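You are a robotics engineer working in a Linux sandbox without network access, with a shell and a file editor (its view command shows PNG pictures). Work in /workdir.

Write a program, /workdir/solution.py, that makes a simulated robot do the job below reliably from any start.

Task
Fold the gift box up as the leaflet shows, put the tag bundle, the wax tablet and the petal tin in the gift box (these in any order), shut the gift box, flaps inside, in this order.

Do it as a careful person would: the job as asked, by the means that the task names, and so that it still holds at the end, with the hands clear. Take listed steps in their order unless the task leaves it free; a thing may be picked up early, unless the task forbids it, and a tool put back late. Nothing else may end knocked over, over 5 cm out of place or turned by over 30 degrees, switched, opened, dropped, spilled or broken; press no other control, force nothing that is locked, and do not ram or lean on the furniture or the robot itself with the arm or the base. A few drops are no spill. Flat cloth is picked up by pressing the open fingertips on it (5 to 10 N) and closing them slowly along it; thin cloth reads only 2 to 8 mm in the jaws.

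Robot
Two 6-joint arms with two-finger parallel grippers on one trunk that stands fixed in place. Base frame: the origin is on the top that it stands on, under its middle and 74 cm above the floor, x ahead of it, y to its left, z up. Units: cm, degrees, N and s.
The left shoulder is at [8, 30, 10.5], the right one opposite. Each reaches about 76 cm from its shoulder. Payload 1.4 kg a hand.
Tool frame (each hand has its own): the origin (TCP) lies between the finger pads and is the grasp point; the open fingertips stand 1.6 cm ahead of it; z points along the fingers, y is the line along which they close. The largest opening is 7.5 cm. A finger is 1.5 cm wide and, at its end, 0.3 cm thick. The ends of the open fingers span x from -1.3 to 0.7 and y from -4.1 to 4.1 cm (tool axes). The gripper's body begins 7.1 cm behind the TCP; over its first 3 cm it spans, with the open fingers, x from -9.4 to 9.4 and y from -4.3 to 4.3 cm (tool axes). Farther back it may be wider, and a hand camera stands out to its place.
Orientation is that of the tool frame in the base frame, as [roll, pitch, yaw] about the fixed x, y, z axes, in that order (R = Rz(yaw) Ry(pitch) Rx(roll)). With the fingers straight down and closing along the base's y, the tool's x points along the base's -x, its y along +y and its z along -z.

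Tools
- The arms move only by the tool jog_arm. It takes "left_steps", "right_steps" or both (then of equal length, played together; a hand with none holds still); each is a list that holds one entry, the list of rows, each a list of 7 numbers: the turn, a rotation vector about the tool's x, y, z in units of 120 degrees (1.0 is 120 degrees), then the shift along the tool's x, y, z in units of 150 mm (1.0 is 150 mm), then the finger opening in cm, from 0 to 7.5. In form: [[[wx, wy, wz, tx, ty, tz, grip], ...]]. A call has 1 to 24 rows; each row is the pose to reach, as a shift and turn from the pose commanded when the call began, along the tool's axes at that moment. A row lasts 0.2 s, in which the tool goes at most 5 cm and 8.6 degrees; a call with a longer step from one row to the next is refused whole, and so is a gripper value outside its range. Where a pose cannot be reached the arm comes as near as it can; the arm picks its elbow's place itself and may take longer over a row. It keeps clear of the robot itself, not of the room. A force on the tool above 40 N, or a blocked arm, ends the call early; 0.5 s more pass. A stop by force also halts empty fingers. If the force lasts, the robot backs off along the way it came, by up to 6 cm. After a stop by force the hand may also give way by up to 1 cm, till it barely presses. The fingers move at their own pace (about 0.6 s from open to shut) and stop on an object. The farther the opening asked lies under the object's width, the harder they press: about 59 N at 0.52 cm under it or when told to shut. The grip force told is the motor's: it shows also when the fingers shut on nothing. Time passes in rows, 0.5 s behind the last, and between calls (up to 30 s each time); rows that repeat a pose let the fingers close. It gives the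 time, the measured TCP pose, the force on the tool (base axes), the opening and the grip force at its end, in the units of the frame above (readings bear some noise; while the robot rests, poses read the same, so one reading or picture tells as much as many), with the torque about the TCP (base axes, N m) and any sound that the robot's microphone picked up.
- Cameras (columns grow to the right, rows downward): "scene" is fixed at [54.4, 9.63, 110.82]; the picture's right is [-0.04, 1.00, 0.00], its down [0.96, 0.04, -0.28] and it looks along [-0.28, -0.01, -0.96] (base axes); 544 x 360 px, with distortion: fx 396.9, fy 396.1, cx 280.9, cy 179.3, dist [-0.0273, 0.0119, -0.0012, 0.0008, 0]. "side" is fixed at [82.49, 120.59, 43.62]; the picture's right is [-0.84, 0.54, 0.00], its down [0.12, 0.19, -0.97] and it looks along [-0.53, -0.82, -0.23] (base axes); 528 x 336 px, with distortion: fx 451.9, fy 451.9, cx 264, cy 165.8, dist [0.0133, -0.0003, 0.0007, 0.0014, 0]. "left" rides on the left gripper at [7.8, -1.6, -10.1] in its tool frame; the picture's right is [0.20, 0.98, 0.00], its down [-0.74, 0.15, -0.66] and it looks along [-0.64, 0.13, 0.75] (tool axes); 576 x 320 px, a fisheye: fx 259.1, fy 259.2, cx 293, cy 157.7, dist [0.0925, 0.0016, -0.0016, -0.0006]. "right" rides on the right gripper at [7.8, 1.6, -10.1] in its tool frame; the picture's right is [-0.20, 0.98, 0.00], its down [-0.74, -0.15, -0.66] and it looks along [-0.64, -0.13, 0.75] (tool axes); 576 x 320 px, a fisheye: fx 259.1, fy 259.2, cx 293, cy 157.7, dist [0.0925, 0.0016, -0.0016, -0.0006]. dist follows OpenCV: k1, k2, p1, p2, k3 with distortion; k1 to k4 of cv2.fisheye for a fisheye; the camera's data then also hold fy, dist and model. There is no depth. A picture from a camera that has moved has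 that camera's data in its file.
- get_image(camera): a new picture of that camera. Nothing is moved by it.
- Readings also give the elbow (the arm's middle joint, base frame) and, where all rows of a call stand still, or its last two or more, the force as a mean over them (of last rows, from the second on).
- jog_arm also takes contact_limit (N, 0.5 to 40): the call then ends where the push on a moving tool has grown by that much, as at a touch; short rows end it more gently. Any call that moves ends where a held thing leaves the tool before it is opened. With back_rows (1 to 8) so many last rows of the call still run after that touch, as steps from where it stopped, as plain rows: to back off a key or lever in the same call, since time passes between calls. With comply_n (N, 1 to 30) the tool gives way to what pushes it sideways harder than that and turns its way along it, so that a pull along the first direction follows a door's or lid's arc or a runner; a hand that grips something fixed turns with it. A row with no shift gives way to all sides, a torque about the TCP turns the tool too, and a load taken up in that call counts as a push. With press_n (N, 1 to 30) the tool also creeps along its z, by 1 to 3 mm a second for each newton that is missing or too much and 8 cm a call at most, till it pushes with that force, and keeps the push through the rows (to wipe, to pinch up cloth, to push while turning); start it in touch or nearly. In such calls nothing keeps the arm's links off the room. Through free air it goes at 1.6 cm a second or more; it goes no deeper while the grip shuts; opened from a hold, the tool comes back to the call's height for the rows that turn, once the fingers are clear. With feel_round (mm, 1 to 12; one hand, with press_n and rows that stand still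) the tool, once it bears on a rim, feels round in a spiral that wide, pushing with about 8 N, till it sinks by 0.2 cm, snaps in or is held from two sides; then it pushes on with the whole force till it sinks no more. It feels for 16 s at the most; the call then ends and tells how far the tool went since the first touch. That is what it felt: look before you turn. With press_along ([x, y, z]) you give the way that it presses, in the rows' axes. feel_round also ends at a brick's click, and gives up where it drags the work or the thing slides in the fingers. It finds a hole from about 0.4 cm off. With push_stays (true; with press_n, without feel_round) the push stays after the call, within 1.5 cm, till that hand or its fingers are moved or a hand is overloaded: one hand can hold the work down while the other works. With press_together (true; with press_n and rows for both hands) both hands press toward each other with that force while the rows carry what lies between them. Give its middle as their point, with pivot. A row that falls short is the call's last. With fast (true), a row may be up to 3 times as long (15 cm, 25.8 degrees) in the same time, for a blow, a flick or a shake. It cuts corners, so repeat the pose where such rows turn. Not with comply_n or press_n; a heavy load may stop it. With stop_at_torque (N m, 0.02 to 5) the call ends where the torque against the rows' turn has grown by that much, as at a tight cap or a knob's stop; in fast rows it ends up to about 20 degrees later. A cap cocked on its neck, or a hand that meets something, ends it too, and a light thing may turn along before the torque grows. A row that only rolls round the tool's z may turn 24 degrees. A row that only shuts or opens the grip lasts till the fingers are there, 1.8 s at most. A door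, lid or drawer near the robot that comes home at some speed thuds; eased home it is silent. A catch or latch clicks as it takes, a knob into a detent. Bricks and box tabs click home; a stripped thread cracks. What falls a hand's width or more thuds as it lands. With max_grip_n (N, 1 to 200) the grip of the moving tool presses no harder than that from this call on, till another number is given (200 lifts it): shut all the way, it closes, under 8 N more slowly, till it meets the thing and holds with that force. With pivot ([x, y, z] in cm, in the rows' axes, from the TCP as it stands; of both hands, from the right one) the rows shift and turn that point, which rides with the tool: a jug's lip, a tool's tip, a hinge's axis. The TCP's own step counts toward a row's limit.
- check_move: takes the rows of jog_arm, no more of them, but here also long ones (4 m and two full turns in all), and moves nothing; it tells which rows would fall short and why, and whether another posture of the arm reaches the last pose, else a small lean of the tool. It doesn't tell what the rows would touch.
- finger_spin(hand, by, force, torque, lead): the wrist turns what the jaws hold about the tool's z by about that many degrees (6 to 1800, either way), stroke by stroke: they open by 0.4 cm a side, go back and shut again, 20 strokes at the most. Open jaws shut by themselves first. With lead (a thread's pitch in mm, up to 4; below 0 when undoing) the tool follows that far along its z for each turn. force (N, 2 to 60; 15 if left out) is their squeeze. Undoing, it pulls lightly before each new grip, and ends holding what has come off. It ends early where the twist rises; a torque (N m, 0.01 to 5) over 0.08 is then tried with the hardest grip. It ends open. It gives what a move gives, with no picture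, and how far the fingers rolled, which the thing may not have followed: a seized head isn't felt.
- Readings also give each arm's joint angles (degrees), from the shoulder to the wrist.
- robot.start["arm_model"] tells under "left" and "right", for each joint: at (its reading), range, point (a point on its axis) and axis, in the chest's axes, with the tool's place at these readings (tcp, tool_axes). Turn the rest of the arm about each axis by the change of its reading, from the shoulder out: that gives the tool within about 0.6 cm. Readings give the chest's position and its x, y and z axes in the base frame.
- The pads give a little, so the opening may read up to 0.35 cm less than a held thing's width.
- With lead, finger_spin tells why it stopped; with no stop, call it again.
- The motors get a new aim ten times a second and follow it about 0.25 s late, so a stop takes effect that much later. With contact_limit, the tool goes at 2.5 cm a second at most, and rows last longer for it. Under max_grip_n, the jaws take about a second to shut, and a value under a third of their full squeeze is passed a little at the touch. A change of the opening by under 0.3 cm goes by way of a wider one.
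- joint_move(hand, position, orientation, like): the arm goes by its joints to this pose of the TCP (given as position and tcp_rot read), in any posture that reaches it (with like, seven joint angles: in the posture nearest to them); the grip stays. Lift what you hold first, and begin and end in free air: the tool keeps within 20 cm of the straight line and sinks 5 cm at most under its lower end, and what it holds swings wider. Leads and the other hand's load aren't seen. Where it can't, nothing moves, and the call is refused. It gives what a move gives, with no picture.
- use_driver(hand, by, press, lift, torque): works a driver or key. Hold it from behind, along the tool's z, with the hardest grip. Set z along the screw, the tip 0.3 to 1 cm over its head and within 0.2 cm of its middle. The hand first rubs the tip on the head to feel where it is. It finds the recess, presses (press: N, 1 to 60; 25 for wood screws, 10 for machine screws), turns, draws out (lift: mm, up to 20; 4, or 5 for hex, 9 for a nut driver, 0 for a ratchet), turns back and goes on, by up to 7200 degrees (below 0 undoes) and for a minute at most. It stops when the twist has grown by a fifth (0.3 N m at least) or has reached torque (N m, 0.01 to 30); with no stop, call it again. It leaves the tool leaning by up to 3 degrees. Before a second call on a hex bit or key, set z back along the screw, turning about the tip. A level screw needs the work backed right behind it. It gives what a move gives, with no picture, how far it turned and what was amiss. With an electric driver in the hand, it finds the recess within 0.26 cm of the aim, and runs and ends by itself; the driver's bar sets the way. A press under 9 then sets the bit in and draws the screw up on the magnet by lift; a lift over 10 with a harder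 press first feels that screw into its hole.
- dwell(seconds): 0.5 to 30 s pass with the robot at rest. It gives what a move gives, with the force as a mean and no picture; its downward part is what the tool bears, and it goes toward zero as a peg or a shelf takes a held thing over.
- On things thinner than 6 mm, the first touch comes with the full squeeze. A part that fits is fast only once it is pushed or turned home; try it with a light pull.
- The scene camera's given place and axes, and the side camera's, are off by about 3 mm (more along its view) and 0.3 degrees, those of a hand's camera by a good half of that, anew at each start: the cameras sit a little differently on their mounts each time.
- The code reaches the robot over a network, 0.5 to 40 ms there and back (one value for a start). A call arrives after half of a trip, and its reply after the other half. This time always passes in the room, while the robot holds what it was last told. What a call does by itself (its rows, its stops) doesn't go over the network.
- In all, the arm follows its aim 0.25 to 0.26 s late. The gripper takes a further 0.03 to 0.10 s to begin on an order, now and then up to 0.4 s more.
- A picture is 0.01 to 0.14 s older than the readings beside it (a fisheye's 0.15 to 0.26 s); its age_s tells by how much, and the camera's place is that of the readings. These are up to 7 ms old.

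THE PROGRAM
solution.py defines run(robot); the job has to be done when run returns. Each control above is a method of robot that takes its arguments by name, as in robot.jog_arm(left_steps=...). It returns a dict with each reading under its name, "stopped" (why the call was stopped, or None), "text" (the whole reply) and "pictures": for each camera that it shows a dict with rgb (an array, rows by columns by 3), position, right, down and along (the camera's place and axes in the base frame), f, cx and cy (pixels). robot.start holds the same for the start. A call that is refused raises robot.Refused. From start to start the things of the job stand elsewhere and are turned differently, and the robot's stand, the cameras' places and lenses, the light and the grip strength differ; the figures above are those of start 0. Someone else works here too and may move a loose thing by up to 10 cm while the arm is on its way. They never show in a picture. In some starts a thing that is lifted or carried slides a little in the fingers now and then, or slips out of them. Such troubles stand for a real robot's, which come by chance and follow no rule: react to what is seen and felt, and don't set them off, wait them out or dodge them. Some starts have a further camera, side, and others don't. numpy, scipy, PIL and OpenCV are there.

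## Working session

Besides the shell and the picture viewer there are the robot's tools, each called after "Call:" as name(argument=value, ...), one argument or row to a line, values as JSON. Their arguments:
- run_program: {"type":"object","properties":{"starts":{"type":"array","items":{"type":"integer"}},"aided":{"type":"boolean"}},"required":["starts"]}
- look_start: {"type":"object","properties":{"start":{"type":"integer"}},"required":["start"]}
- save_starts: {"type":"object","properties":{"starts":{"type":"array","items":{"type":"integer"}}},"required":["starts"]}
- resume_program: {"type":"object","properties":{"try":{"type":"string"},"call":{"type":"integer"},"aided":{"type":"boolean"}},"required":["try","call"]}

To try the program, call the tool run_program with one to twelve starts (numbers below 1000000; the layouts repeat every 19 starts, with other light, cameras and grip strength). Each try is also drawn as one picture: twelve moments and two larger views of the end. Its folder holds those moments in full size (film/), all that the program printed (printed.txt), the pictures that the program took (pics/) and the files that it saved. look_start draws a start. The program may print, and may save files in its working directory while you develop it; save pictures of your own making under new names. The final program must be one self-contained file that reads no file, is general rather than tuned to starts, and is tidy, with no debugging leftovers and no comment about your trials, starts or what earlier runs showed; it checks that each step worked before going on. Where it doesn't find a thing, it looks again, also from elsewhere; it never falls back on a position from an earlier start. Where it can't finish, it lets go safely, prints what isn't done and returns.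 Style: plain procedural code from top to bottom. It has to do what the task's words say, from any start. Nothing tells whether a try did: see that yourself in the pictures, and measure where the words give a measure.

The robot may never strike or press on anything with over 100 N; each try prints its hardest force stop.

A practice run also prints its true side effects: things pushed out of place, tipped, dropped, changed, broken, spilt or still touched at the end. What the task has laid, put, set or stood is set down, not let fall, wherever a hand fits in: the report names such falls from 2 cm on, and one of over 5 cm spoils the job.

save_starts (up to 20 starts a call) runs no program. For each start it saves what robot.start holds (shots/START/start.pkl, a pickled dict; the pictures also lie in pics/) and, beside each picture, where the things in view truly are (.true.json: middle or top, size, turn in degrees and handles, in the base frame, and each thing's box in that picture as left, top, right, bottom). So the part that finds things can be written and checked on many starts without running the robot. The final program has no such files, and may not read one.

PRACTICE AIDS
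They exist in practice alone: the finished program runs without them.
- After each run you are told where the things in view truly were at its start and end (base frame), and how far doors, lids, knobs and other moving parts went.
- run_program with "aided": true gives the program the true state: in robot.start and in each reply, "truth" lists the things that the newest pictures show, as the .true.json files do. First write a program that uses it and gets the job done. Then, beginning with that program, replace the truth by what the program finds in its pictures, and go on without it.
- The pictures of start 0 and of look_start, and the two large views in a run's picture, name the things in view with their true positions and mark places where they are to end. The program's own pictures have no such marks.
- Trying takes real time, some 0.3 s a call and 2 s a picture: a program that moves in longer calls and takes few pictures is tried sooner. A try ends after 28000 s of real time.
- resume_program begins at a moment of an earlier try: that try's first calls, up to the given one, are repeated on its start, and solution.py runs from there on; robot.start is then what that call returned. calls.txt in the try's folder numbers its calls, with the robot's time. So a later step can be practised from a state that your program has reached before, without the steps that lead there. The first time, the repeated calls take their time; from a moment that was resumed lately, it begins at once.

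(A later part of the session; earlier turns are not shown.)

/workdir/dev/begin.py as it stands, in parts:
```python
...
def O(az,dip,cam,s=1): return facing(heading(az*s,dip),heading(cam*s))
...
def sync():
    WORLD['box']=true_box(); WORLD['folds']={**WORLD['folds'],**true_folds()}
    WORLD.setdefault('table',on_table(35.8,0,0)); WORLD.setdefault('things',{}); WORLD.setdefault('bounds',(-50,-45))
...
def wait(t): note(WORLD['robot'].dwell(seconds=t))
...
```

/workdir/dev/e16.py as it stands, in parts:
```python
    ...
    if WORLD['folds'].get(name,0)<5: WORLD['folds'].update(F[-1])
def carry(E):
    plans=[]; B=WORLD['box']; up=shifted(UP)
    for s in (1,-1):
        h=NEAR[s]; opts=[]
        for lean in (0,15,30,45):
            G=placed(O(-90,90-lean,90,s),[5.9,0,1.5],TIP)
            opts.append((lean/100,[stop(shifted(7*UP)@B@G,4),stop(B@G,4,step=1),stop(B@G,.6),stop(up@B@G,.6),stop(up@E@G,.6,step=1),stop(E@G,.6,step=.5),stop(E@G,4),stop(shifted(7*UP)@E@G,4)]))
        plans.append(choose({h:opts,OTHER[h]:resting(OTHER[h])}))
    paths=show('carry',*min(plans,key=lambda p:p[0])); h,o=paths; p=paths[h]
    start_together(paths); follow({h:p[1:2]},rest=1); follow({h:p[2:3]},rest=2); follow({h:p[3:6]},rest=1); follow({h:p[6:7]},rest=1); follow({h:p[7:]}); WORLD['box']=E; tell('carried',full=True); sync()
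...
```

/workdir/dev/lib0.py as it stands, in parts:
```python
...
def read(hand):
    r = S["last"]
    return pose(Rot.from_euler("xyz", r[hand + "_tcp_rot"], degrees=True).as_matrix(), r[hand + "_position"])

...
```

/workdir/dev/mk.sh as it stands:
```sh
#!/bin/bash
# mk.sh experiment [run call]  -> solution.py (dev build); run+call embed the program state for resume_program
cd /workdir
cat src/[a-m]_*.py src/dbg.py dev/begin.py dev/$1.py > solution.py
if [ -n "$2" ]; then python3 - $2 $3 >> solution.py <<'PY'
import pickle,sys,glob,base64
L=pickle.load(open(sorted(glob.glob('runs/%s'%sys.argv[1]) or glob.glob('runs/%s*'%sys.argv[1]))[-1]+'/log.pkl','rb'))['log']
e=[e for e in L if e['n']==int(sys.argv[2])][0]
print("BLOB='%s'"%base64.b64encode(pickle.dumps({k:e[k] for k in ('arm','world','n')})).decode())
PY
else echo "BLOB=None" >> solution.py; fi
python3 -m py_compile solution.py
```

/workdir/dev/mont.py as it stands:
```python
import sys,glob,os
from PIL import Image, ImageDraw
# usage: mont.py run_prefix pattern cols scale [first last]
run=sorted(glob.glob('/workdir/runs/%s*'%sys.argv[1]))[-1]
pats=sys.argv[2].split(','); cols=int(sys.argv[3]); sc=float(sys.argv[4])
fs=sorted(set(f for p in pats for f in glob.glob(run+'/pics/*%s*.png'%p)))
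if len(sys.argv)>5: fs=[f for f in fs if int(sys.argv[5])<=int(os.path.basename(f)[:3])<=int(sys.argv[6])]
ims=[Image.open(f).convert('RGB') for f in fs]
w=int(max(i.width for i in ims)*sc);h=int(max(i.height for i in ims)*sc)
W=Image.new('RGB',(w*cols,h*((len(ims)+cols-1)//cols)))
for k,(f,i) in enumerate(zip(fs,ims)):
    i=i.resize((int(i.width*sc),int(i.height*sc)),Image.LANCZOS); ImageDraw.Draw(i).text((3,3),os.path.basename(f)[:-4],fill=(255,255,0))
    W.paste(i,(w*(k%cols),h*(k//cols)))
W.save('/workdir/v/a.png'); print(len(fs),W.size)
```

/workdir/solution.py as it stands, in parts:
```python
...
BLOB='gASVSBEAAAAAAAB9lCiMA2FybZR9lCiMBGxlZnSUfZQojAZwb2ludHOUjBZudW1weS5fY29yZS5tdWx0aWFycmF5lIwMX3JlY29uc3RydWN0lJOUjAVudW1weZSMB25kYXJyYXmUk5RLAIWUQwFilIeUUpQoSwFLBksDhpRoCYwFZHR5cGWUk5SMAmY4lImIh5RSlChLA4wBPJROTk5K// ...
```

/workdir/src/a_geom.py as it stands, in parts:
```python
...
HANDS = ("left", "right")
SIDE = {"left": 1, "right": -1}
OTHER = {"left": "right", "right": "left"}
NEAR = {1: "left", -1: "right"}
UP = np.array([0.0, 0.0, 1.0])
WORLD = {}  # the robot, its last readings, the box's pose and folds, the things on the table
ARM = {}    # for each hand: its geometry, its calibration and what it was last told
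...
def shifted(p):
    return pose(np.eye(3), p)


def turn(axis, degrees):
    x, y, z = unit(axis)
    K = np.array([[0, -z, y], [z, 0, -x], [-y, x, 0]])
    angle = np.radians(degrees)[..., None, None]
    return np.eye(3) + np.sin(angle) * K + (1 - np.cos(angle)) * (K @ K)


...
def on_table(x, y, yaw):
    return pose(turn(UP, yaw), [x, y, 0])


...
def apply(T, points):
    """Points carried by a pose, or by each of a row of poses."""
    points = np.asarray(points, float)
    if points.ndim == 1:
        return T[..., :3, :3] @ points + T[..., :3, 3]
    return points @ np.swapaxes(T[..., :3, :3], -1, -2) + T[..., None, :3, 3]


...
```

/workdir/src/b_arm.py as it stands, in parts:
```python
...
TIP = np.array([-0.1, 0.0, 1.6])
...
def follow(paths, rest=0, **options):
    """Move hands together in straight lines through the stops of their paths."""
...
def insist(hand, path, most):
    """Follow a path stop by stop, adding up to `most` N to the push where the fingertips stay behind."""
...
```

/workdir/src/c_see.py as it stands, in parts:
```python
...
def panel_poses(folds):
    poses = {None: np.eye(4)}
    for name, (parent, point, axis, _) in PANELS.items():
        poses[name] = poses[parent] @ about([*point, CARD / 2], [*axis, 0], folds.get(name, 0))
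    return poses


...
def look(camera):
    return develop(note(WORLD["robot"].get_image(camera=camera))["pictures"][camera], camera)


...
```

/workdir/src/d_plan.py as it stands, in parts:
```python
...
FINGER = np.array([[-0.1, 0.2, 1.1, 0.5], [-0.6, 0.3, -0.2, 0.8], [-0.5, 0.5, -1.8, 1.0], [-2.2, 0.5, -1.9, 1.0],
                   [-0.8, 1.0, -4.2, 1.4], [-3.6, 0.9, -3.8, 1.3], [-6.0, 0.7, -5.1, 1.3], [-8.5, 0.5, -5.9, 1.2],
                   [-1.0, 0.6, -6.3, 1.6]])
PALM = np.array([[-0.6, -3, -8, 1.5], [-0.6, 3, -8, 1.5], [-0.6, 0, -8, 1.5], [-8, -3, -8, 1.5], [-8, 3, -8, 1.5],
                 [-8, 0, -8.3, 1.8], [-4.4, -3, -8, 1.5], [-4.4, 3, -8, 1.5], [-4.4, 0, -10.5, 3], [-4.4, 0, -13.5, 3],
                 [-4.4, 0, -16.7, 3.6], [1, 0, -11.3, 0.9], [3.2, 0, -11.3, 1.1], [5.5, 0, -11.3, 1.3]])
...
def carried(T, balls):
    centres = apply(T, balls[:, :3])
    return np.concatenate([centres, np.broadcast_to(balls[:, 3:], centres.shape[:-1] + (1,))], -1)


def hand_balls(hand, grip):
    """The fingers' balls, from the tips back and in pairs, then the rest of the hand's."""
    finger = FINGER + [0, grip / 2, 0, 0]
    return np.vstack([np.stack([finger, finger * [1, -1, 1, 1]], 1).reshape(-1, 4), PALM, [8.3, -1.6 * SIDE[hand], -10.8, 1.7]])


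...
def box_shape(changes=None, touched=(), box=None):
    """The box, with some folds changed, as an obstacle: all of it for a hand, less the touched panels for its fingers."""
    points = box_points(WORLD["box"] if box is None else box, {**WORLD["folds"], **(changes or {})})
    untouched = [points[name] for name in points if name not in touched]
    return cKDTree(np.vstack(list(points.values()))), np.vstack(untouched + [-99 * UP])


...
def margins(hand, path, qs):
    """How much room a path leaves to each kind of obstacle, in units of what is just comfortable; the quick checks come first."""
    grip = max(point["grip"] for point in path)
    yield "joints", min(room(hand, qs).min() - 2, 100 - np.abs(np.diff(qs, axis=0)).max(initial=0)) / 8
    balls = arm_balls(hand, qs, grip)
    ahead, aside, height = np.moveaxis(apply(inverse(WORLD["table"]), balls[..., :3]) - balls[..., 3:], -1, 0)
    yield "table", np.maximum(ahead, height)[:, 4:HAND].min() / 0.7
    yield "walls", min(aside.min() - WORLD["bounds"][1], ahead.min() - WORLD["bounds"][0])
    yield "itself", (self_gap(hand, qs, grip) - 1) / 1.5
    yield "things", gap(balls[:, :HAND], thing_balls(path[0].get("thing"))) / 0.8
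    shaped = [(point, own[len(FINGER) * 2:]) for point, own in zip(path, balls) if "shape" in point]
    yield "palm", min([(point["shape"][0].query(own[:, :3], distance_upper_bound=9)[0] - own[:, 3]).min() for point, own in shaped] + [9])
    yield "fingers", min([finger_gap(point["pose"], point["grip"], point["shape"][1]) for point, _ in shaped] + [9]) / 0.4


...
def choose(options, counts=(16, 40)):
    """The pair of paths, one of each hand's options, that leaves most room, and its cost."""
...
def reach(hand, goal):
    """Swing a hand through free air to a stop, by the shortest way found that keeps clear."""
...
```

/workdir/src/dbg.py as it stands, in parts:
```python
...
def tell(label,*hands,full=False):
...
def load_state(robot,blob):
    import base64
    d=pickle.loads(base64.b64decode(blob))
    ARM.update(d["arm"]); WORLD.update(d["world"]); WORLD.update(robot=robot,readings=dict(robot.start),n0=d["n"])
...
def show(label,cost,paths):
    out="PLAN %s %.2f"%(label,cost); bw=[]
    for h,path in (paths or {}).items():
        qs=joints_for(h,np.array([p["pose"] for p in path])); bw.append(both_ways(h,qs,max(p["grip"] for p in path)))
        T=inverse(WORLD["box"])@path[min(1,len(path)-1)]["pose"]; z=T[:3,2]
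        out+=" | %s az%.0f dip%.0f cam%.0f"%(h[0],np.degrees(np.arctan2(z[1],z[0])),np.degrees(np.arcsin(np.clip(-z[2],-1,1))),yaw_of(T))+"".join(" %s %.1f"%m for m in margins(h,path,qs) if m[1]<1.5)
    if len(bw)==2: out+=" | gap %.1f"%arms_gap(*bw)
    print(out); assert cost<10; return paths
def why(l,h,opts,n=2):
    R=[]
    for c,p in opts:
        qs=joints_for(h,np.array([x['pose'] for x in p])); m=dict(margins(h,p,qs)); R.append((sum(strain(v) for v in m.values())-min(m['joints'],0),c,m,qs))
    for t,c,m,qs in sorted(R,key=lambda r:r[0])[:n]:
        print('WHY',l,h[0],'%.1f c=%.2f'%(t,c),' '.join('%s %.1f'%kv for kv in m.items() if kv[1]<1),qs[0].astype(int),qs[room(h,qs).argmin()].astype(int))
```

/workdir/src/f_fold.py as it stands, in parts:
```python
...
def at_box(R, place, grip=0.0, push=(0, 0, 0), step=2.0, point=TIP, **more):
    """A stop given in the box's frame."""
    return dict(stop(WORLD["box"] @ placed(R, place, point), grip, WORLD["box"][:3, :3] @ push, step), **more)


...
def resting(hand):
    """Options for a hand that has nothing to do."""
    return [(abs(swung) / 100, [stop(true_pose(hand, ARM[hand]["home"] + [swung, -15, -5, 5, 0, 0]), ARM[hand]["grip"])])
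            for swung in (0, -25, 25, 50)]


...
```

View /workdir/v/a.png

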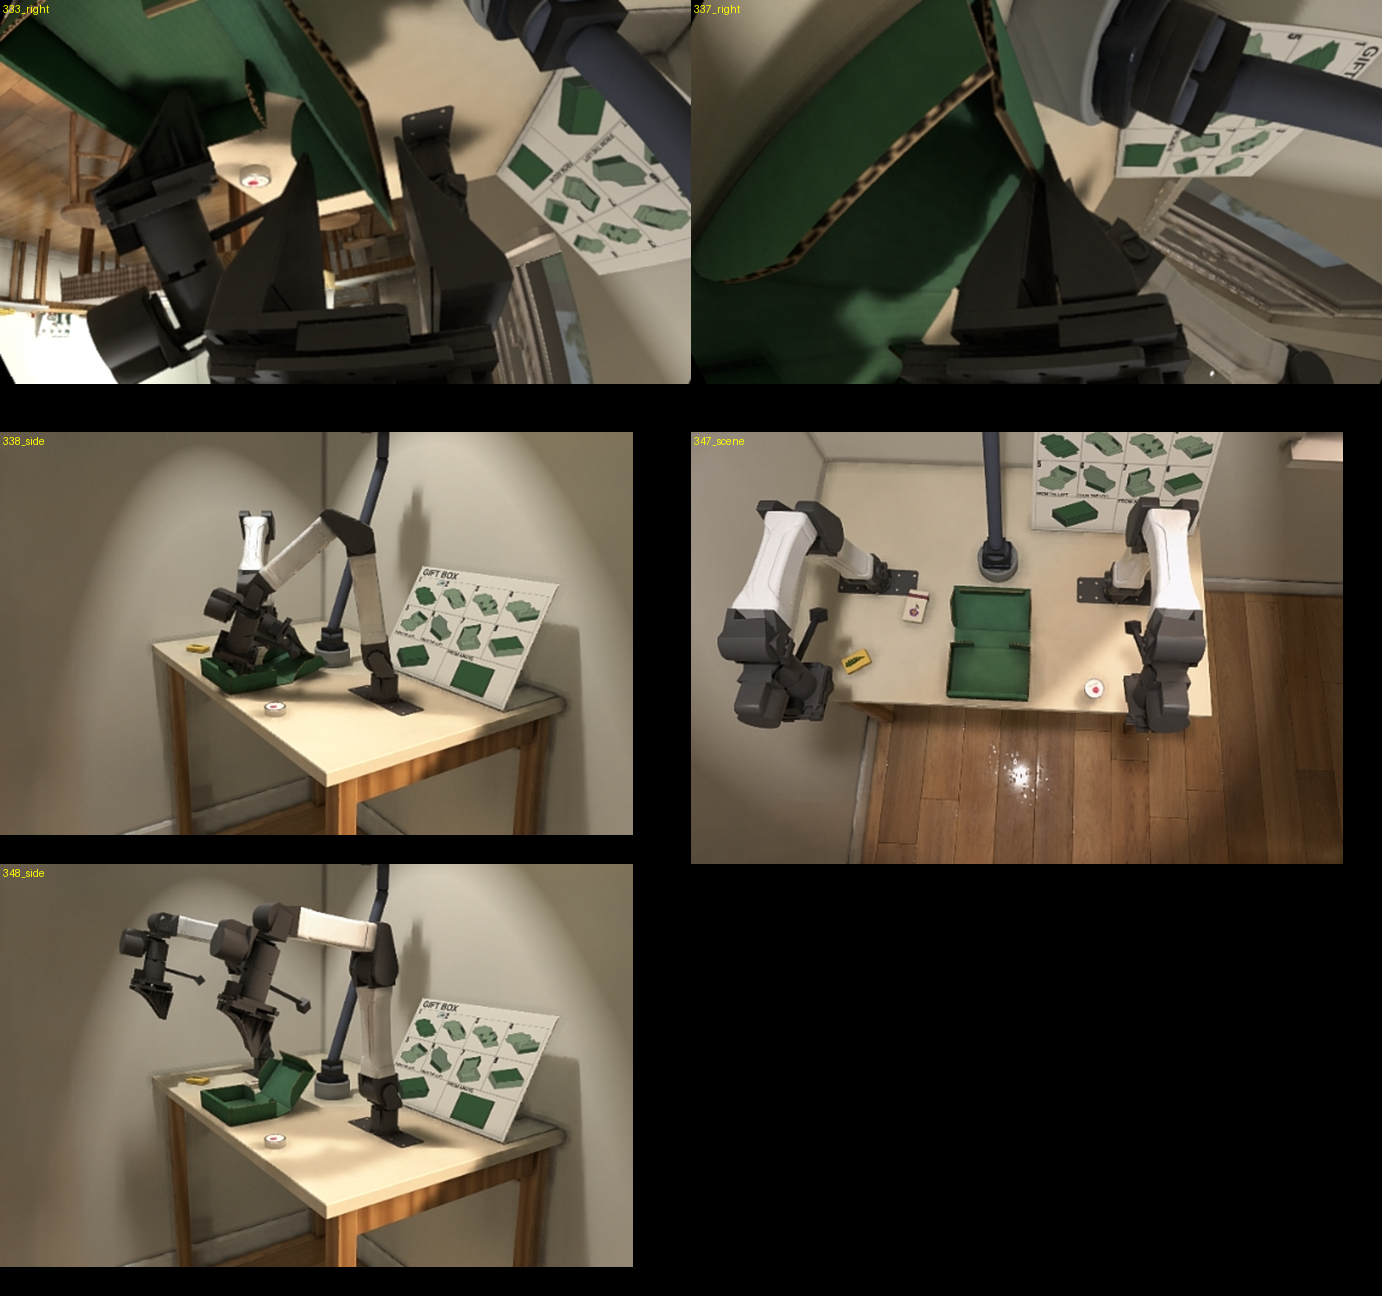

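```bash
cd /workdir && cat > dev/e17.py <<'E'
def shut():
    plans=[]; F0=WORLD['folds']
    for s in (1,-1):
      h=NEAR[s]; o=OTHER[h]; opts=[]
      for lean in (0,15,30):
        def B(back,lid,r,lam,g,off,f=0,step=1.0):
            T=panel_poses({'back':back,'lid':lid})['lid']; R=turn([0,-1,0],lam)@O(-90,90-lean,90,s)
            return at_box(R,apply(T,[-10.55-r,0,-off]),g,f*T[:3,2],step,TIP+np.sign(R[0,1])*np.array([0,g/2+.3,0]),shape=box_shape({'back':back,'lid':lid},['back','lid','flap']))
        b,l=F0['back'],F0['lid']
        p0=B(b,l,9,5,0,3.5)
        path=[dict(p0,pose=shifted(5*UP)@p0['pose']),p0,B(b,l,9,5,0,2.6),B(40,l,8,10,0,1.5,1),B(65,l,6,20,1,0,2),B(88,l,4.5,28,3,0,3),B(90,45,5,30,5,0,3),B(90,58,5.8,31,7,0,3),B(90,70,6.7,31,7.5,0,3),B(90,78,6.9,24,7.5,0,3),B(90,90,7.2,13,7.5,0,3)]
        path.append(dict(path[-1],pose=shifted([-1,0,7])@path[-1]['pose'],push=np.zeros(3)))
        opts.append((lean/100,path))
      hold=[]
      for dip in (45,55,65):
        R=O(180,dip,180)
        A=lambda u,z,f=(0,0,0),st=1: at_box(R,[u,0,z],6,f,st)
        hold.append((abs(dip-55)/50,[A(9,8),A(8,3),A(6.8,3),A(8,3.5),A(8,6),A(6.5,6),A(5.8,6,(-2,0,0)),A(5.1,6,(-4,0,0)),A(5.3,5.2,(-4,0,0)),A(7.5,5.6),A(7.5,9),A(4,9),A(4.2,7.4),A(4.4,5,(0,0,-10)),A(4.4,5,(0,0,-20)),A(5,10)]))
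      plans.append(choose({h:opts,o:hold}))
      if plans[-1][0]>10: why('B',h,opts); why('A',o,hold)
    paths=show('shut',*min(plans,key=lambda p:p[0])); h,o=paths; p=paths[h]; q=paths[o]
    reach(o,q[0]); follow({o:q[1:3]}); reach(h,p[0]); follow({h:p[1:3]}); insist(h,p[3:9],5); look(o); look('side'); tell('nest',h,o,full=True)
    follow({o:q[3:5]}); tell('A up',h,o); look(o); insist(o,q[5:8],6); tell('tuck',h,o); look(o); look('side')
    follow({h:p[9:10],o:[dict(q[8],push=ARM[o]['push'])]},rest=2); tell('lower',h,o); look(o)
    follow({o:q[9:13]}); tell('over',h,o); follow({h:p[10:11],o:q[13:14]},rest=2); tell('press',h,o); follow({o:q[14:15]},rest=2); tell('press2',h,o)
    follow({h:p[11:]}); tell('B off',o); wait(30); follow({o:q[15:]}); tell('off',full=True); look(o)
    for h in HANDS: reach(h,resting(h)[0][1][0])
    look('scene'); look('side'); wait(30); look('scene'); tell('end',full=True)
def main(robot):
    load_state(robot,BLOB); sync(); shut()
E
dev/mk.sh e17 030 291 && python3 dev/dry.py 030 291
```

```text
WHY B l 0.6 c=0.15  [ 82   1 103  66  92 -10] [ 82   1 103  66  92 -10]
WHY B l 0.8 c=0.30 palm 0.6 [ 81 -12 119  49  89 -11] [ 81 -12 119  49  89 -11]
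WHY A r 88.3 c=0.20 joints -13.0 table -4.6 itself -1.6 [ 32 132 -99 187  68  28] [ 33 137 -99 182  67  28]
WHY A r 89.5 c=0.20 joints -13.0 table -3.8 itself -1.8 [ 35 125 -99 175  76  36] [ 35 129 -99 170  76  37]
WHY B r 11.5 c=0.15 itself -0.2 [ 88   0 103  60  94   1] [ 88   0 103  60  94   1]
WHY B r 11.7 c=0.30 itself -0.1 palm 0.6 [ 87 -14 119  43  93   0] [ 69  -7 136  10 104 -29]
WHY A l 88.1 c=0.20 joints -13.8 table -4.5 itself -1.4 [ 31 133 -99 194  68  21] [ 33 130 -99 196  66  23]
WHY A l 90.5 c=0.00 joints -13.0 table -4.0 itself -2.0 [ 32 129 -99 187  71  25] [ 34 126 -99 190  70  27]
PLAN shut infTraceback (most recent call last):
  File "/workdir/dev/dry.py", line 32, in <module>
    G['main'](r)
    ~~~~~~~~~^^^
  File "solution.py", line 941, in main
    load_state(robot,BLOB); sync(); shut()
                                    ~~~~^^
  File "solution.py", line 932, in shut
    paths=show('shut',*min(plans,key=lambda p:p[0])); h,o=paths; p=paths[h]; q=paths[o]
  File "solution.py", line 862, in show
    print(out); assert cost<10; return paths
                       ^^^^^^^
AssertionError
```

```bash
cd /workdir && python3 - <<'E'
s=open('dev/e17.py').read()
s=s.replace("for dip in (45,55,65):\n        R=O(180,dip,180)","for dip in (55,70,85):\n        R=turn([0,1,0],32)@O(-90,dip,90,-s)").replace("[u,0,z],6,f,st","[u,0,z],0,f,st").replace("A(6.8,3)","A(6.9,3.6)").replace("A(8,3),","A(8,3.6),")
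open('dev/e17.py','w').write(s)
E
dev/mk.sh e17 030 291 && python3 dev/dry.py 030 291
```

```text
WHY B l 0.6 c=0.15  [ 82   1 103  66  92 -10] [ 82   1 103  66  92 -10]
WHY B l 0.8 c=0.30 palm 0.6 [ 81 -12 119  49  89 -11] [ 81 -12 119  49  89 -11]
WHY A r 11.8 c=0.00 joints -0.3 [ 29  49  48  88  44 -49] [ 29  49  48  88  44 -49]
WHY A r 69.1 c=0.30 joints -13.0 table -1.6 itself -0.2 [ 34 122 -99 172  56 -50] [ 34 124 -99 170  56 -49]
WHY B r 11.5 c=0.15 itself -0.2 [ 88   0 103  60  94   1] [ 88   0 103  60  94   1]
WHY B r 11.7 c=0.30 itself -0.1 palm 0.6 [ 87 -14 119  43  93   0] [ 69  -7 136  10 104 -29]
WHY A l 56.5 c=0.00 joints -12.9 table 0.4 itself -1.1 [ 28 123 -99 172  44 -56] [ 28 123 -99 172  44 -56]
WHY A l 84.2 c=0.30 joints -12.9 table -3.6 itself -0.1 [ 32 123 -99 179  55 -58] [ 33 127 -99 174  55 -57]
PLAN shut 23.37 | l az-72 dip74 cam89 palm 1.4 | r az127 dip44 cam-110 joints -0.3 | gap 0.6Traceback (most recent call last):
  File "/workdir/dev/dry.py", line 32, in <module>
    G['main'](r)
    ~~~~~~~~~^^^
  File "solution.py", line 941, in main
    load_state(robot,BLOB); sync(); shut()
                                    ~~~~^^
  File "solution.py", line 932, in shut
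    paths=show('shut',*min(plans,key=lambda p:p[0])); h,o=paths; p=paths[h]; q=paths[o]
  File "solution.py", line 862, in show
    print(out); assert cost<10; return paths
                       ^^^^^^^
AssertionError
```

```bash
cd /workdir && python3 - <<'E'
s=open('dev/e17.py').read()
s=s.replace("for dip in (55,70,85):\n        R=turn([0,1,0],32)@O(-90,dip,90,-s)","for dip in (70,85):\n        R=turn([0,1,0],35)@O(-90,dip,90)").replace("O(-90,90-lean,90,s)","O(-90,90-lean,90)").replace("for s in (1,-1):","for s in (-1,):").replace("abs(dip-55)/50","abs(dip-85)/50")
c=open('dev/e16.py').read(); c=c[c.index('def carry'):c.index('def main')]
s=s.replace("def main",c+"def main").replace("sync(); shut()","sync(); carry(on_table(21,0,90)); shut()")
open('dev/e17.py','w').write(s)
E
dev/mk.sh e17 030 291 && python3 dev/dry.py 030 291
```

```text
PLAN carry 1.66 | r az90 dip90 cam-90 joints 0.4 | l az-1 dip69 cam-178 joints 0.1 | gap 14.4
PLAN shut 1.09 | r az-0 dip85 cam90 joints 1.4 | l az-171 dip55 cam93 | gap 2.0
```

Call:
resume_program(
  try="030_start0",
  call=291,
  aided=true,
)

```text
start 0: the program ran to its end; ended at 1035 s after 42 calls; force stops 0; side effects: none; picture: runs/031_start0/film.png
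truly, at the start (base frame, cm): gift box middle [18.3, 0.5, 0.2], turned 89.0 degrees; tag bundle middle [12.6, -19.4, 0.8], turned -97.0 degrees; gift box inside top [18.2, 0.5, 0.3], turned 89.0 degrees; wax tablet middle [27.2, -32.1, 0.8], turned 33.0 degrees; petal tin middle [31.2, 24.4, 0.9], turned -63.0 degrees; gift box right front ear middle [27.2, 11.7, 0.2], turned to -0.0 degrees (shut 90.0, open 0.0); gift box left front ear middle [26.8, -10.9, 0.2], turned to -0.0 degrees (shut 90.0, open 0.0); gift box right side middle [18.5, 11.8, 0.2], turned to 0.0 degrees (shut 90.0, open 0.0); gift box left side middle [18.1, -10.8, 0.2], turned to 0.0 degrees (shut 90.0, open 0.0); gift box inner wall middle [31.7, 0.3, 0.2], turned to 0.0 degrees (shut 90.0, open 0.0); gift box wall top middle [29.2, 0.3, 0.2], turned to -0.0 degrees (shut 90.0, open 0.0); gift box front wall middle [26.8, 0.4, 0.2], turned to -0.0 degrees (shut 90.0, open 0.0); gift box right back ear middle [10.2, 12.0, 0.2], turned to 0.0 degrees (shut 90.0, open 0.0); gift box left back ear middle [9.8, -10.6, 0.2], turned to 0.0 degrees (shut 90.0, open 0.0); gift box back wall middle [9.9, 0.7, 0.2], turned to -0.0 degrees (shut 90.0, open 0.0); gift box right lid wing middle [1.9, 11.1, 0.2], turned to 0.0 degrees (shut 90.0, open 0.0)
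truly, at the end (base frame, cm): gift box middle [19.7, 5.3, 0.2], turned -176.0 degrees; tag bundle middle [12.6, -19.4, 0.8], turned -97.0 degrees; gift box inside top [19.7, 5.1, 0.3], turned -176.0 degrees; wax tablet middle [27.2, -32.1, 0.8], turned 33.0 degrees; petal tin middle [31.2, 24.4, 0.9], turned -63.0 degrees; gift box wall top middle [19.2, 11.2, 4.5], turned to 80.1 degrees (shut 90.0, open 0.0); gift box left lid wing middle [29.1, -1.5, 9.3], turned to 84.1 degrees (shut 90.0, open 0.0); gift box left side middle [28.9, 6.0, 2.3], turned to 88.6 degrees (shut 90.0, open 0.0); gift box front wall middle [19.2, 11.5, 2.3], turned to 89.4 degrees (shut 90.0, open 0.0); gift box inner wall middle [19.3, 10.8, 2.5], turned to 98.8 degrees (shut 90.0, open 0.0); gift box lid flap middle [20.2, -1.8, 15.2], turned to 75.7 degrees (shut 90.0, open 0.0); gift box lid middle [20.4, -3.7, 9.1], turned to 44.7 degrees (shut 90.0, open 0.0); gift box left back ear middle [26.9, -0.3, 2.4], turned to 85.1 degrees (shut 90.0, open 0.0); gift box back wall middle [20.3, -2.5, 1.7], turned to 47.2 degrees (shut 90.0, open 0.0); gift box right lid wing middle [11.4, -2.8, 9.3], turned to 84.1 degrees (shut 90.0, open 0.0); gift box right side middle [10.6, 4.6, 2.3], turned to 91.7 degrees (shut 90.0, open 0.0)
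truly, parts that move: gift box right front ear turns from 90 (shut) to 0 (open) degrees: -0 at the start, -0 to 90.9 on the way, 89.6 at the end; gift box left front ear turns from 90 (shut) to 0 (open) degrees: -0 at the start, -0 to -0 on the way, -0 at the end; gift box right side turns from 90 (shut) to 0 (open) degrees: 0 at the start, 0 to 91.8 on the way, 91.7 at the end; gift box left side turns from 90 (shut) to 0 (open) degrees: 0 at the start, 0 to 88.6 on the way, 88.6 at the end; gift box inner wall turns from 90 (shut) to 0 (open) degrees: 0 at the start, 0 to 102.1 on the way, 98.8 at the end; gift box wall top turns from 90 (shut) to 0 (open) degrees: -0 at the start, -0 to 80.1 on the way, 80.1 at the end; gift box front wall turns from 90 (shut) to 0 (open) degrees: -0 at the start, -0 to 90.7 on the way, 89.4 at the end; gift box right back ear turns from 90 (shut) to 0 (open) degrees: 0 at the start, 0 to 140.6 on the way, 88.7 at the end
m 1.4 | l az-171 dip55 cam93 | gap 2.0
[304]   i [ 0. -0.  1.]: box(0.4 0.2 -0.9) BW=28 LID=43 FLAP=75 | r tip(-14.1 -0.4 9.8) d(0.1 -0.0 -0.2) F(-3 2 -3)
[305]   i [-0. -1.  0.]: box(0.5 0.2 -0.6) BE+=85 BE-=85 BW=46 LID=58 | r tip(-8.2 -0.5 10.0) d(0.5 -0.3 0.3) F(-1 -2 4) w0.92
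[306]   i [-0.  1. -4.]: box(0.8 0.3 -0.7) BE+=92 BE-=88 BW=56 LID=67 | r tip(-6.4 -0.5 8.7) d(0.1 -0.2 1.2) F(-4 -4 10) w2.94
[307]   i [-0.  2. -5.]: box(1.1 0.4 -0.7) BE+=106 FW=91 BW=64 LID=64 W+=83 | r tip(-6.3 -0.5 7.9) d(0.0 -0.0 1.2) F(-9 -2 17) w4.94
[308]   i [-0.  2. -4.]: box(1.9 0.6 0.1) BE+=114 BW=66 | r tip(-6.7 -0.5 7.0) d(-0.2 0.1 1.3) F(-15 -4 20) w6.97
[309]   i [ 0.  3. -4.]: box(2.7 0.7 1.4) BE+=120 BW=68 LID=62 | r tip(-6.6 -0.4 6.6) d(-0.4 0.2 1.8) F(-21 -1 22)
[311] nest: box(2.6 0.7 1.6) FE+=91 BE+=121 BE-=88 FW=91 WT=78 IW=101 BW=68 LID=62 FLAP=75 W+=83 W-=84 | r tip(-6.5 -0.3 6.6) d(-0.4 0.2 1.8) F(-21 -1 22) | l tip(6.2 -0.2 2.4) d(2.0 0.6 -1.2) F(9 1 3)
[312] A up: box(4.0 0.8 3.5) FE+=90 BE+=129 WT=79 IW=100 BW=71 LID=61 | r tip(-6.2 -0.4 6.7) d(1.3 -0.1 1.9) F(-7 0 15) | l tip(6.3 0.1 4.1) d(2.4 1.1 -1.9) F(6 1 -7)
[314]   i [ 0. -6. -1.]: box(3.9 0.7 3.9) BE+=133 BW=73 | l tip(6.1 0.1 4.2) d(3.6 1.0 -1.8) F(19 2 4)
[315]   i [ 0. -6. -1.]: box(3.5 0.8 3.5) FE+=91 BE+=136 BW=75 LID=60 W+=84 | l tip(5.9 0.3 4.4) d(3.7 1.3 -1.7) F(24 2 5)
[316]   i [ 0. -6. -1.]: box(3.1 0.8 3.9) BE+=138 BW=76 | l tip(5.8 0.5 4.4) d(3.9 1.4 -1.6) F(28 0 9)
[316] tuck: box(3.1 0.8 3.9) | r tip(-5.6 -0.3 6.5) d(1.0 0.1 1.8) F(-12 -2 17) | l tip(5.8 0.5 4.4) d(3.9 1.4 -1.6) F(28 0 9)
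[319] lower: box(2.8 0.9 3.9) BE+=140 BE-=88 BW=78 LID=58 W+=86 | r tip(-5.6 -0.3 6.9) d(0.5 0.2 2.5) F(-15 1 15) | l tip(5.9 0.4 3.7) d(3.5 1.5 -1.6) F(18 -1 13)
[321] over: box(4.2 0.8 3.5) FE+=90 BE+=127 FW=89 FLAP=118 W+=96 | r tip(-5.8 -0.4 6.6) d(1.7 -0.1 2.2) F(-4 0 10) | l tip(1.6 -0.9 6.1) d(1.7 -0.1 -1.4) F(3 -2 1)
[322] press: box(3.2 1.1 4.4) BE+=89 BW=85 LID=78 FLAP=116 W+=90 W-=86 | r tip(-4.5 -0.3 5.0) d(1.8 0.3 1.3) F(-4 5 6) | l tip(3.5 -0.5 2.5) d(2.4 0.7 -2.5) F(-0 -0 7)
[323] press2: box(3.2 1.1 4.4) | r tip(-4.5 -0.3 5.0) d(1.8 0.3 1.3) F(-5 3 6) | l tip(3.5 -0.6 2.4) d(2.5 0.6 -2.6) F(1 -0 9)
[324] B off: box(3.2 1.1 4.1) S+=92 | l tip(3.5 -0.6 2.4) d(2.5 0.6 -2.6) F(-0 -1 8)
[326] off: box(3.8 1.4 3.2) FE+=90 BE+=89 S-=89 FW=89 WT=80 IW=99 BW=68 LID=55 FLAP=76 W+=84 W-=84
[333] end: box(5.4 0.9 5.0) BE-=85 S+=92 S-=89 FW=89 WT=80 IW=99 BW=47 LID=45 FLAP=76 W+=84 W-=84
```

```bash
cd /workdir && python3 dev/mont.py 031 side,left 3 0.85
```

```text
9 (1467, 855)
```

View /workdir/v/a.png

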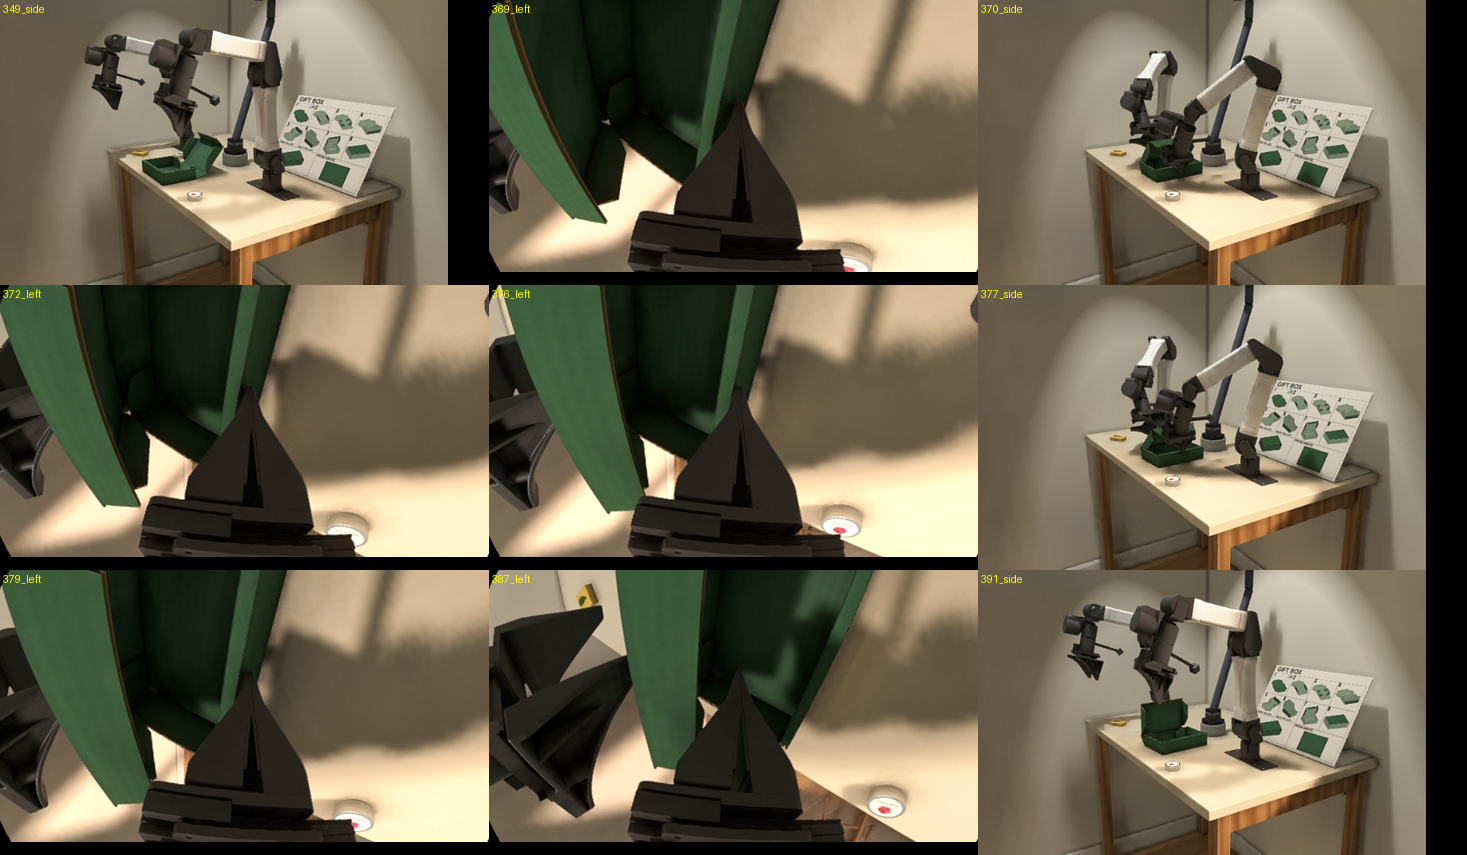

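```bash
cd /workdir && cat > dev/e18.py <<'E'
def shut():
    plans=[]; F0=WORLD['folds']; b0,l0=F0['back'],F0['lid']
    h,o='right','left'; opts=[]
    for lean in (0,15,30):
        def B(back,lid,r,fb=0,fl=0,off=0,lam=55,step=.8):
            P=panel_poses({'back':back,'lid':lid})
            a=apply(P['back'],[-9.4,0,-.15-off]); c=apply(P['lid'],[-10.55-r,0,0]); d=c-a
            g=np.linalg.norm(d) if r else 0
            if r: lam=np.degrees(np.arctan2(d[2],d[0]))
            R=turn([0,-1,0],lam)@O(-90,90-lean,90)
            return at_box(R,a,g,fb*P['back'][:3,2]-fl*UP,step,TIP-np.sign(R[0,1])*np.array([0,g/2,0]),shape=box_shape({'back':back,'lid':lid},['back','lid','flap']))
        p0=B(b0,l0,0,off=1); p0=dict(p0,pose=shifted(WORLD['box'][:3,:3]@[-2,0,.5])@p0['pose'])
        path=[dict(p0,pose=shifted(5*UP)@p0['pose']),p0,B(b0,l0,0,off=.5),B(65,l0,0,2),B(80,l0,0,5),B(90,l0,0,7),B(90,l0,0,8),
              B(90,l0-5,6,8),B(90,55,6,7,1),B(90,63,6,5,3),B(90,68,6,4,4),B(90,68,6,2,4),B(90,78,6,8,5),B(90,90,6,4,5)]
        path.append(dict(path[-1],pose=shifted([0,-2,7])@path[-1]['pose'],push=np.zeros(3)))
        opts.append((lean/100,path))
    hold=[]
    for dip in (70,85):
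        R=turn([0,1,0],35)@O(-90,dip,90)
        A=lambda u,z,f=(0,0,0),st=1: at_box(R,[u,0,z],0,f,st)
        hold.append((abs(dip-85)/50,[A(9,8),A(7.5,1),A(6.8,.3),A(6.8,.2,(-2,0,-16)),A(7,.3),A(8.5,2),A(8.5,6.5),A(6.5,6.5),A(5.8,6.4,(-2,0,0)),A(5.0,6.3,(-4,0,0)),A(5.3,5.2,(-4,0,0)),A(7.5,5.6),A(7.5,9),A(4,9),A(4.2,7.4),A(4.4,5,(0,0,-8)),A(4.4,5,(0,0,-16)),A(5,10)]))
    plan=choose({h:opts,o:hold})
    if plan[0]>10: why('B',h,opts); why('A',o,hold)
    paths=show('shut',*plan); h,o=paths; p=paths[h]; q=paths[o]
    reach(o,q[0]); follow({o:q[1:4]}); reach(h,p[0]); follow({h:p[1:3]}); insist(h,p[3:7],4); follow({h:p[7:8]},rest=2); tell('open',h); insist(h,p[8:11],5); look(o); look(h); look('side'); tell('nest',h,o,full=True)
    follow({h:p[11:12]}); follow({o:q[4:7]}); tell('A up',h,o); look(o); follow({o:q[7:8]})
    follow({o:q[8:10],h:[dict(p[11],push=p[11]['push']+WORLD['box'][:3,0]*f) for f in (2,5)]},rest=2); tell('tuck',h,o); look(o); look('side')
    follow({h:p[12:13],o:q[10:11]},rest=2); tell('lower',h,o); look(o)
    follow({o:q[11:12],h:[dict(p[12],push=-5*UP)]}); follow({o:q[12:15]}); tell('over',h,o); follow({h:p[13:14],o:q[15:16]},rest=2); tell('press',h,o); follow({o:q[16:17]},rest=2); tell('press2',h,o)
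    follow({h:p[14:]}); tell('B off',o); wait(30); follow({o:q[17:]}); tell('off',full=True); look(o)
    for h in HANDS: reach(h,resting(h)[0][1][0])
    look('scene'); look('side'); wait(30); look('scene'); tell('end',full=True)
def main(robot):
    load_state(robot,BLOB); sync(); shut()
E
dev/mk.sh e18 031 333 && python3 dev/dry.py 031 333
```

```text
WHY B r 12.0 c=0.00 table -0.6 [ 25 -13 144  20  40  38] [ 25  -4 152   4  40  38]
WHY B r 12.4 c=0.15 joints 0.8 table -0.7 [ 30 -31 157   6  53  54] [ 30 -20 166 -13  53  54]
WHY A l 0.3 c=0.00  [ 15 -25 138  53  58  25] [ 22 -15 152  27  61  31]
WHY A l 14.8 c=0.30 walls -1.5 [ 23 -43 148  45  70  37] [ 30 -33 163  18  75  44]
PLAN shut 12.73 | r az-0 dip35 cam90 table -0.6 | l az-171 dip55 cam93 | gap 2.5Traceback (most recent call last):
  File "/workdir/dev/dry.py", line 32, in <module>
    G['main'](r)
    ~~~~~~~~~^^^
  File "solution.py", line 945, in main
    load_state(robot,BLOB); sync(); shut()
                                    ~~~~^^
  File "solution.py", line 935, in shut
    paths=show('shut',*plan); h,o=paths; p=paths[h]; q=paths[o]
  File "solution.py", line 862, in show
    print(out); assert cost<10; return paths
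                       ^^^^^^^
AssertionError
```

```bash
cd /workdir && python3 - <<'E'
s=open('src/d_plan.py').read()
s=s.replace("apply(T, balls[:, :3])","apply(T, balls[..., :3])").replace("np.broadcast_to(balls[:, 3:]","np.broadcast_to(balls[..., 3:]")
s=s.replace('''    finger = FINGER + [0, grip / 2, 0, 0]
    return np.vstack([np.stack([finger, finger * [1, -1, 1, 1]], 1).reshape(-1, 4), PALM, [8.3, -1.6 * SIDE[hand], -10.8, 1.7]])
''','''    fingers = np.stack([FINGER, FINGER * [1, -1, 1, 1]], 1).reshape(-1, 4)
    shut = np.vstack([fingers, PALM, [8.3, -1.6 * SIDE[hand], -10.8, 1.7]])
    outward = np.zeros_like(shut)
    outward[:len(fingers), 1] = np.sign(fingers[:, 1]) / 2
    return shut + np.multiply.outer(grip, outward)
''')
s=s.replace('''    grip = max(point["grip"] for point in path)
    yield''','''    grip = np.array([point["grip"] for point in path])
    yield''')
open('src/d_plan.py','w').write(s)
E
dev/mk.sh e18 031 333 && python3 dev/dry.py 031 333
```

```text
PLAN shut 0.86 | r az-0 dip35 cam90 | l az-171 dip55 cam93 | gap 2.5
```

Call:
resume_program(
  try="031_start0",
  call=333,
  aided=true,
)

```text
start 0: the program ran to its end; ended at 1145 s after 38 calls; force stops 0; side effects: none; picture: runs/032_start0/film.png
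truly, at the start (base frame, cm): gift box middle [18.3, 0.5, 0.2], turned 89.0 degrees; tag bundle middle [12.6, -19.4, 0.8], turned -97.0 degrees; gift box inside top [18.2, 0.5, 0.3], turned 89.0 degrees; wax tablet middle [27.2, -32.1, 0.8], turned 33.0 degrees; petal tin middle [31.2, 24.4, 0.9], turned -63.0 degrees; gift box right front ear middle [27.2, 11.7, 0.2], turned to -0.0 degrees (shut 90.0, open 0.0); gift box left front ear middle [26.8, -10.9, 0.2], turned to -0.0 degrees (shut 90.0, open 0.0); gift box right side middle [18.5, 11.8, 0.2], turned to 0.0 degrees (shut 90.0, open 0.0); gift box left side middle [18.1, -10.8, 0.2], turned to 0.0 degrees (shut 90.0, open 0.0); gift box inner wall middle [31.7, 0.3, 0.2], turned to 0.0 degrees (shut 90.0, open 0.0); gift box wall top middle [29.2, 0.3, 0.2], turned to -0.0 degrees (shut 90.0, open 0.0); gift box front wall middle [26.8, 0.4, 0.2], turned to -0.0 degrees (shut 90.0, open 0.0); gift box right back ear middle [10.2, 12.0, 0.2], turned to 0.0 degrees (shut 90.0, open 0.0); gift box left back ear middle [9.8, -10.6, 0.2], turned to 0.0 degrees (shut 90.0, open 0.0); gift box back wall middle [9.9, 0.7, 0.2], turned to -0.0 degrees (shut 90.0, open 0.0); gift box right lid wing middle [1.9, 11.1, 0.2], turned to 0.0 degrees (shut 90.0, open 0.0)
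truly, at the end (base frame, cm): gift box middle [18.9, 14.9, 0.2], turned -171.0 degrees; tag bundle middle [12.6, -19.4, 0.8], turned -97.0 degrees; gift box inside top [18.9, 14.8, 0.3], turned -171.0 degrees; wax tablet middle [27.2, -32.1, 0.8], turned 33.0 degrees; petal tin middle [31.2, 24.4, 0.9], turned -63.0 degrees; gift box left lid wing middle [28.7, 9.2, 9.4], turned to 84.0 degrees (shut 90.0, open 0.0); gift box left side middle [28.0, 16.3, 2.3], turned to 88.7 degrees (shut 90.0, open 0.0); gift box wall top middle [18.0, 20.8, 4.5], turned to 80.8 degrees (shut 90.0, open 0.0); gift box lid flap middle [19.9, 8.2, 15.2], turned to 75.5 degrees (shut 90.0, open 0.0); gift box front wall middle [17.9, 21.2, 2.3], turned to 89.4 degrees (shut 90.0, open 0.0); gift box inner wall middle [18.0, 20.5, 2.4], turned to 98.1 degrees (shut 90.0, open 0.0); gift box left back ear middle [26.5, 9.9, 2.3], turned to 85.5 degrees (shut 90.0, open 0.0); gift box lid middle [20.2, 6.3, 9.2], turned to 43.5 degrees (shut 90.0, open 0.0); gift box right front ear middle [11.7, 19.9, 2.2], turned to 89.6 degrees (shut 90.0, open 0.0); gift box back wall middle [20.0, 7.4, 1.8], turned to 49.2 degrees (shut 90.0, open 0.0); gift box right lid wing middle [11.2, 6.5, 9.4], turned to 84.0 degrees (shut 90.0, open 0.0)
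truly, parts that move: gift box right front ear turns from 90 (shut) to 0 (open) degrees: -0 at the start, -0 to 90 on the way, 89.6 at the end; gift box left front ear turns from 90 (shut) to 0 (open) degrees: -0 at the start, -0 to -0 on the way, -0 at the end; gift box right side turns from 90 (shut) to 0 (open) degrees: 0 at the start, 0 to 91.8 on the way, 91.5 at the end; gift box left side turns from 90 (shut) to 0 (open) degrees: 0 at the start, 0 to 88.7 on the way, 88.7 at the end; gift box inner wall turns from 90 (shut) to 0 (open) degrees: 0 at the start, 0 to 102.1 on the way, 98.1 at the end; gift box wall top turns from 90 (shut) to 0 (open) degrees: -0 at the start, -0 to 80.8 on the way, 80.8 at the end; gift box front wall turns from 90 (shut) to 0 (open) degrees: -0 at the start, -0 to 90.7 on the way, 89.4 at the end; gift box right back ear turns from 90 (shut) to 0 (open) degrees: 0 at the start, 0 to 140.6 on the way, 88 at the end
0.  0. -1.]: box(0.7 -0.2 0.5) tilt3 BE+=88 BE-=85 S+=92 FW=89 WT=80 IW=99 BW=48 LID=44 FLAP=76 W+=84 W-=84 | r tip(-8.5 0.4 3.3) d(0.1 0.2 0.4) F(-2 -1 -3)
[339]   i [ 1. -1. -2.]: box(0.8 -0.2 1.0) tilt7 S-=89 BW=54 LID=43 | r tip(-7.4 0.3 3.7) d(0.4 -0.0 0.5) F(-5 4 1)
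[340]   i [ 1. -2. -1.]: box(0.7 -0.2 0.7) tilt7 BE-=86 BW=56 | r tip(-7.1 0.3 3.3) d(0.2 0.0 -0.0) F(-6 4 2)
[341]   i [ 1. -4. -1.]: box(0.7 -0.2 0.7) tilt8 BW=55 | r tip(-7.1 0.1 3.3) d(0.2 -0.1 0.0) F(0 -0 -4)
[342] open: box(1.4 -0.2 1.2) tilt56 FW=91 BW=57 LID=52 | r tip(-5.2 0.2 9.0) d(0.8 -0.1 2.7) F(-12 1 2) w7.13
   [343] the left forearm leant on something, up to 5 N
[343]   i [ 2.  0. -5.]: box(2.1 1.7 -14.6) tilt74 BE-=84 BW=34 LID=67 | r tip(-3.9 -0.4 10.3) d(1.6 2.7 4.6) F(-15 3 7) w7.05
   [344] the left forearm leant on something, up to 5 N
[344]   i [ 2.  1. -5.]: box(2.2 2.0 -18.6) tilt75 BW=35 LID=65 | r tip(-4.0 -0.5 10.3) d(1.1 3.4 5.0) F(-19 1 15) w6.90
[345]   i [ 2.  1. -5.]: box(2.5 2.6 -23.8) tilt77 BW=39 LID=60 | r tip(-3.8 -0.6 10.5) d(0.7 4.3 5.4) F(-19 -0 18) w6.90
[348] nest: box(2.5 2.7 -24.4) tilt77 BE+=88 BE-=84 S+=92 S-=89 FW=91 WT=81 IW=98 BW=40 LID=59 W+=84 W-=84 | r tip(-3.8 -0.7 10.5) d(0.6 4.3 5.4) F(-19 -0 18) w6.90 | l tip(5.5 -0.4 -0.2) d(0.5 0.3 -0.4) F(8 3 21)
[350] A up: box(3.5 -0.1 -0.3) tilt5 BE+=89 BE-=88 BW=75 LID=40 | r tip(-9.6 0.4 3.1) d(-2.5 0.3 -2.0) F(-4 -1 1) w6.86 | l tip(6.6 0.6 5.4) d(1.6 0.5 -1.2) F(2 2 -4)
[353] tuck: box(2.2 0.9 2.8) tilt7 FE+=90 BW=78 | r tip(-9.4 0.4 2.5) d(-3.5 1.1 -2.5) F(-14 0 -2) w6.78 | l tip(6.3 0.7 4.0) d(3.6 1.8 -2.3) F(17 2 -1)
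[356] lower: box(2.3 0.9 2.3) tilt7 BW=84 | r tip(-9.4 0.3 1.8) d(-3.6 1.0 -2.7) F(-16 3 -2) w6.56 | l tip(6.4 0.7 2.9) d(3.4 1.8 -2.3) F(9 1 4)
[359] over: box(7.3 0.5 -0.7) BE+=88 BE-=86 FW=89 BW=50 LID=42 | r tip(-12.4 -0.1 2.8) d(-1.7 0.5 -1.8) F(-1 -1 -2) w6.67 | l tip(-2.9 -0.4 7.3) d(0.2 0.1 -0.2) F(0 1 3)
[360] press: box(9.8 0.1 4.5) BW=54 LID=43 | r tip(-12.2 0.3 3.3) d(0.9 -0.6 -0.7) F(-5 2 -1) w6.42 | l tip(-3.6 0.9 3.0) d(1.8 0.6 -2.0) F(-2 -0 3)
[361] press2: box(9.8 0.1 4.5) | r tip(-12.2 0.3 3.3) d(0.9 -0.6 -0.7) F(-5 2 -0) w6.42 | l tip(-2.7 0.2 2.3) d(2.7 -0.1 -2.7) F(-0 -3 1)
[362] B off: box(9.7 0.1 4.3) BW=49 | l tip(-2.6 0.2 2.3) d(2.7 -0.0 -2.8) F(-1 -2 1)
[364] off: box(9.7 0.1 4.4) BE+=88 BE-=86 S+=92 FW=89 WT=81 IW=98 BW=49 LID=44 FLAP=76 W+=84 W-=84
[371] end: box(9.7 0.1 4.4) FE+=90 BE-=86 S-=89 FW=89 WT=81 IW=98 BW=49 LID=44 FLAP=76 W+=84 W-=84
```

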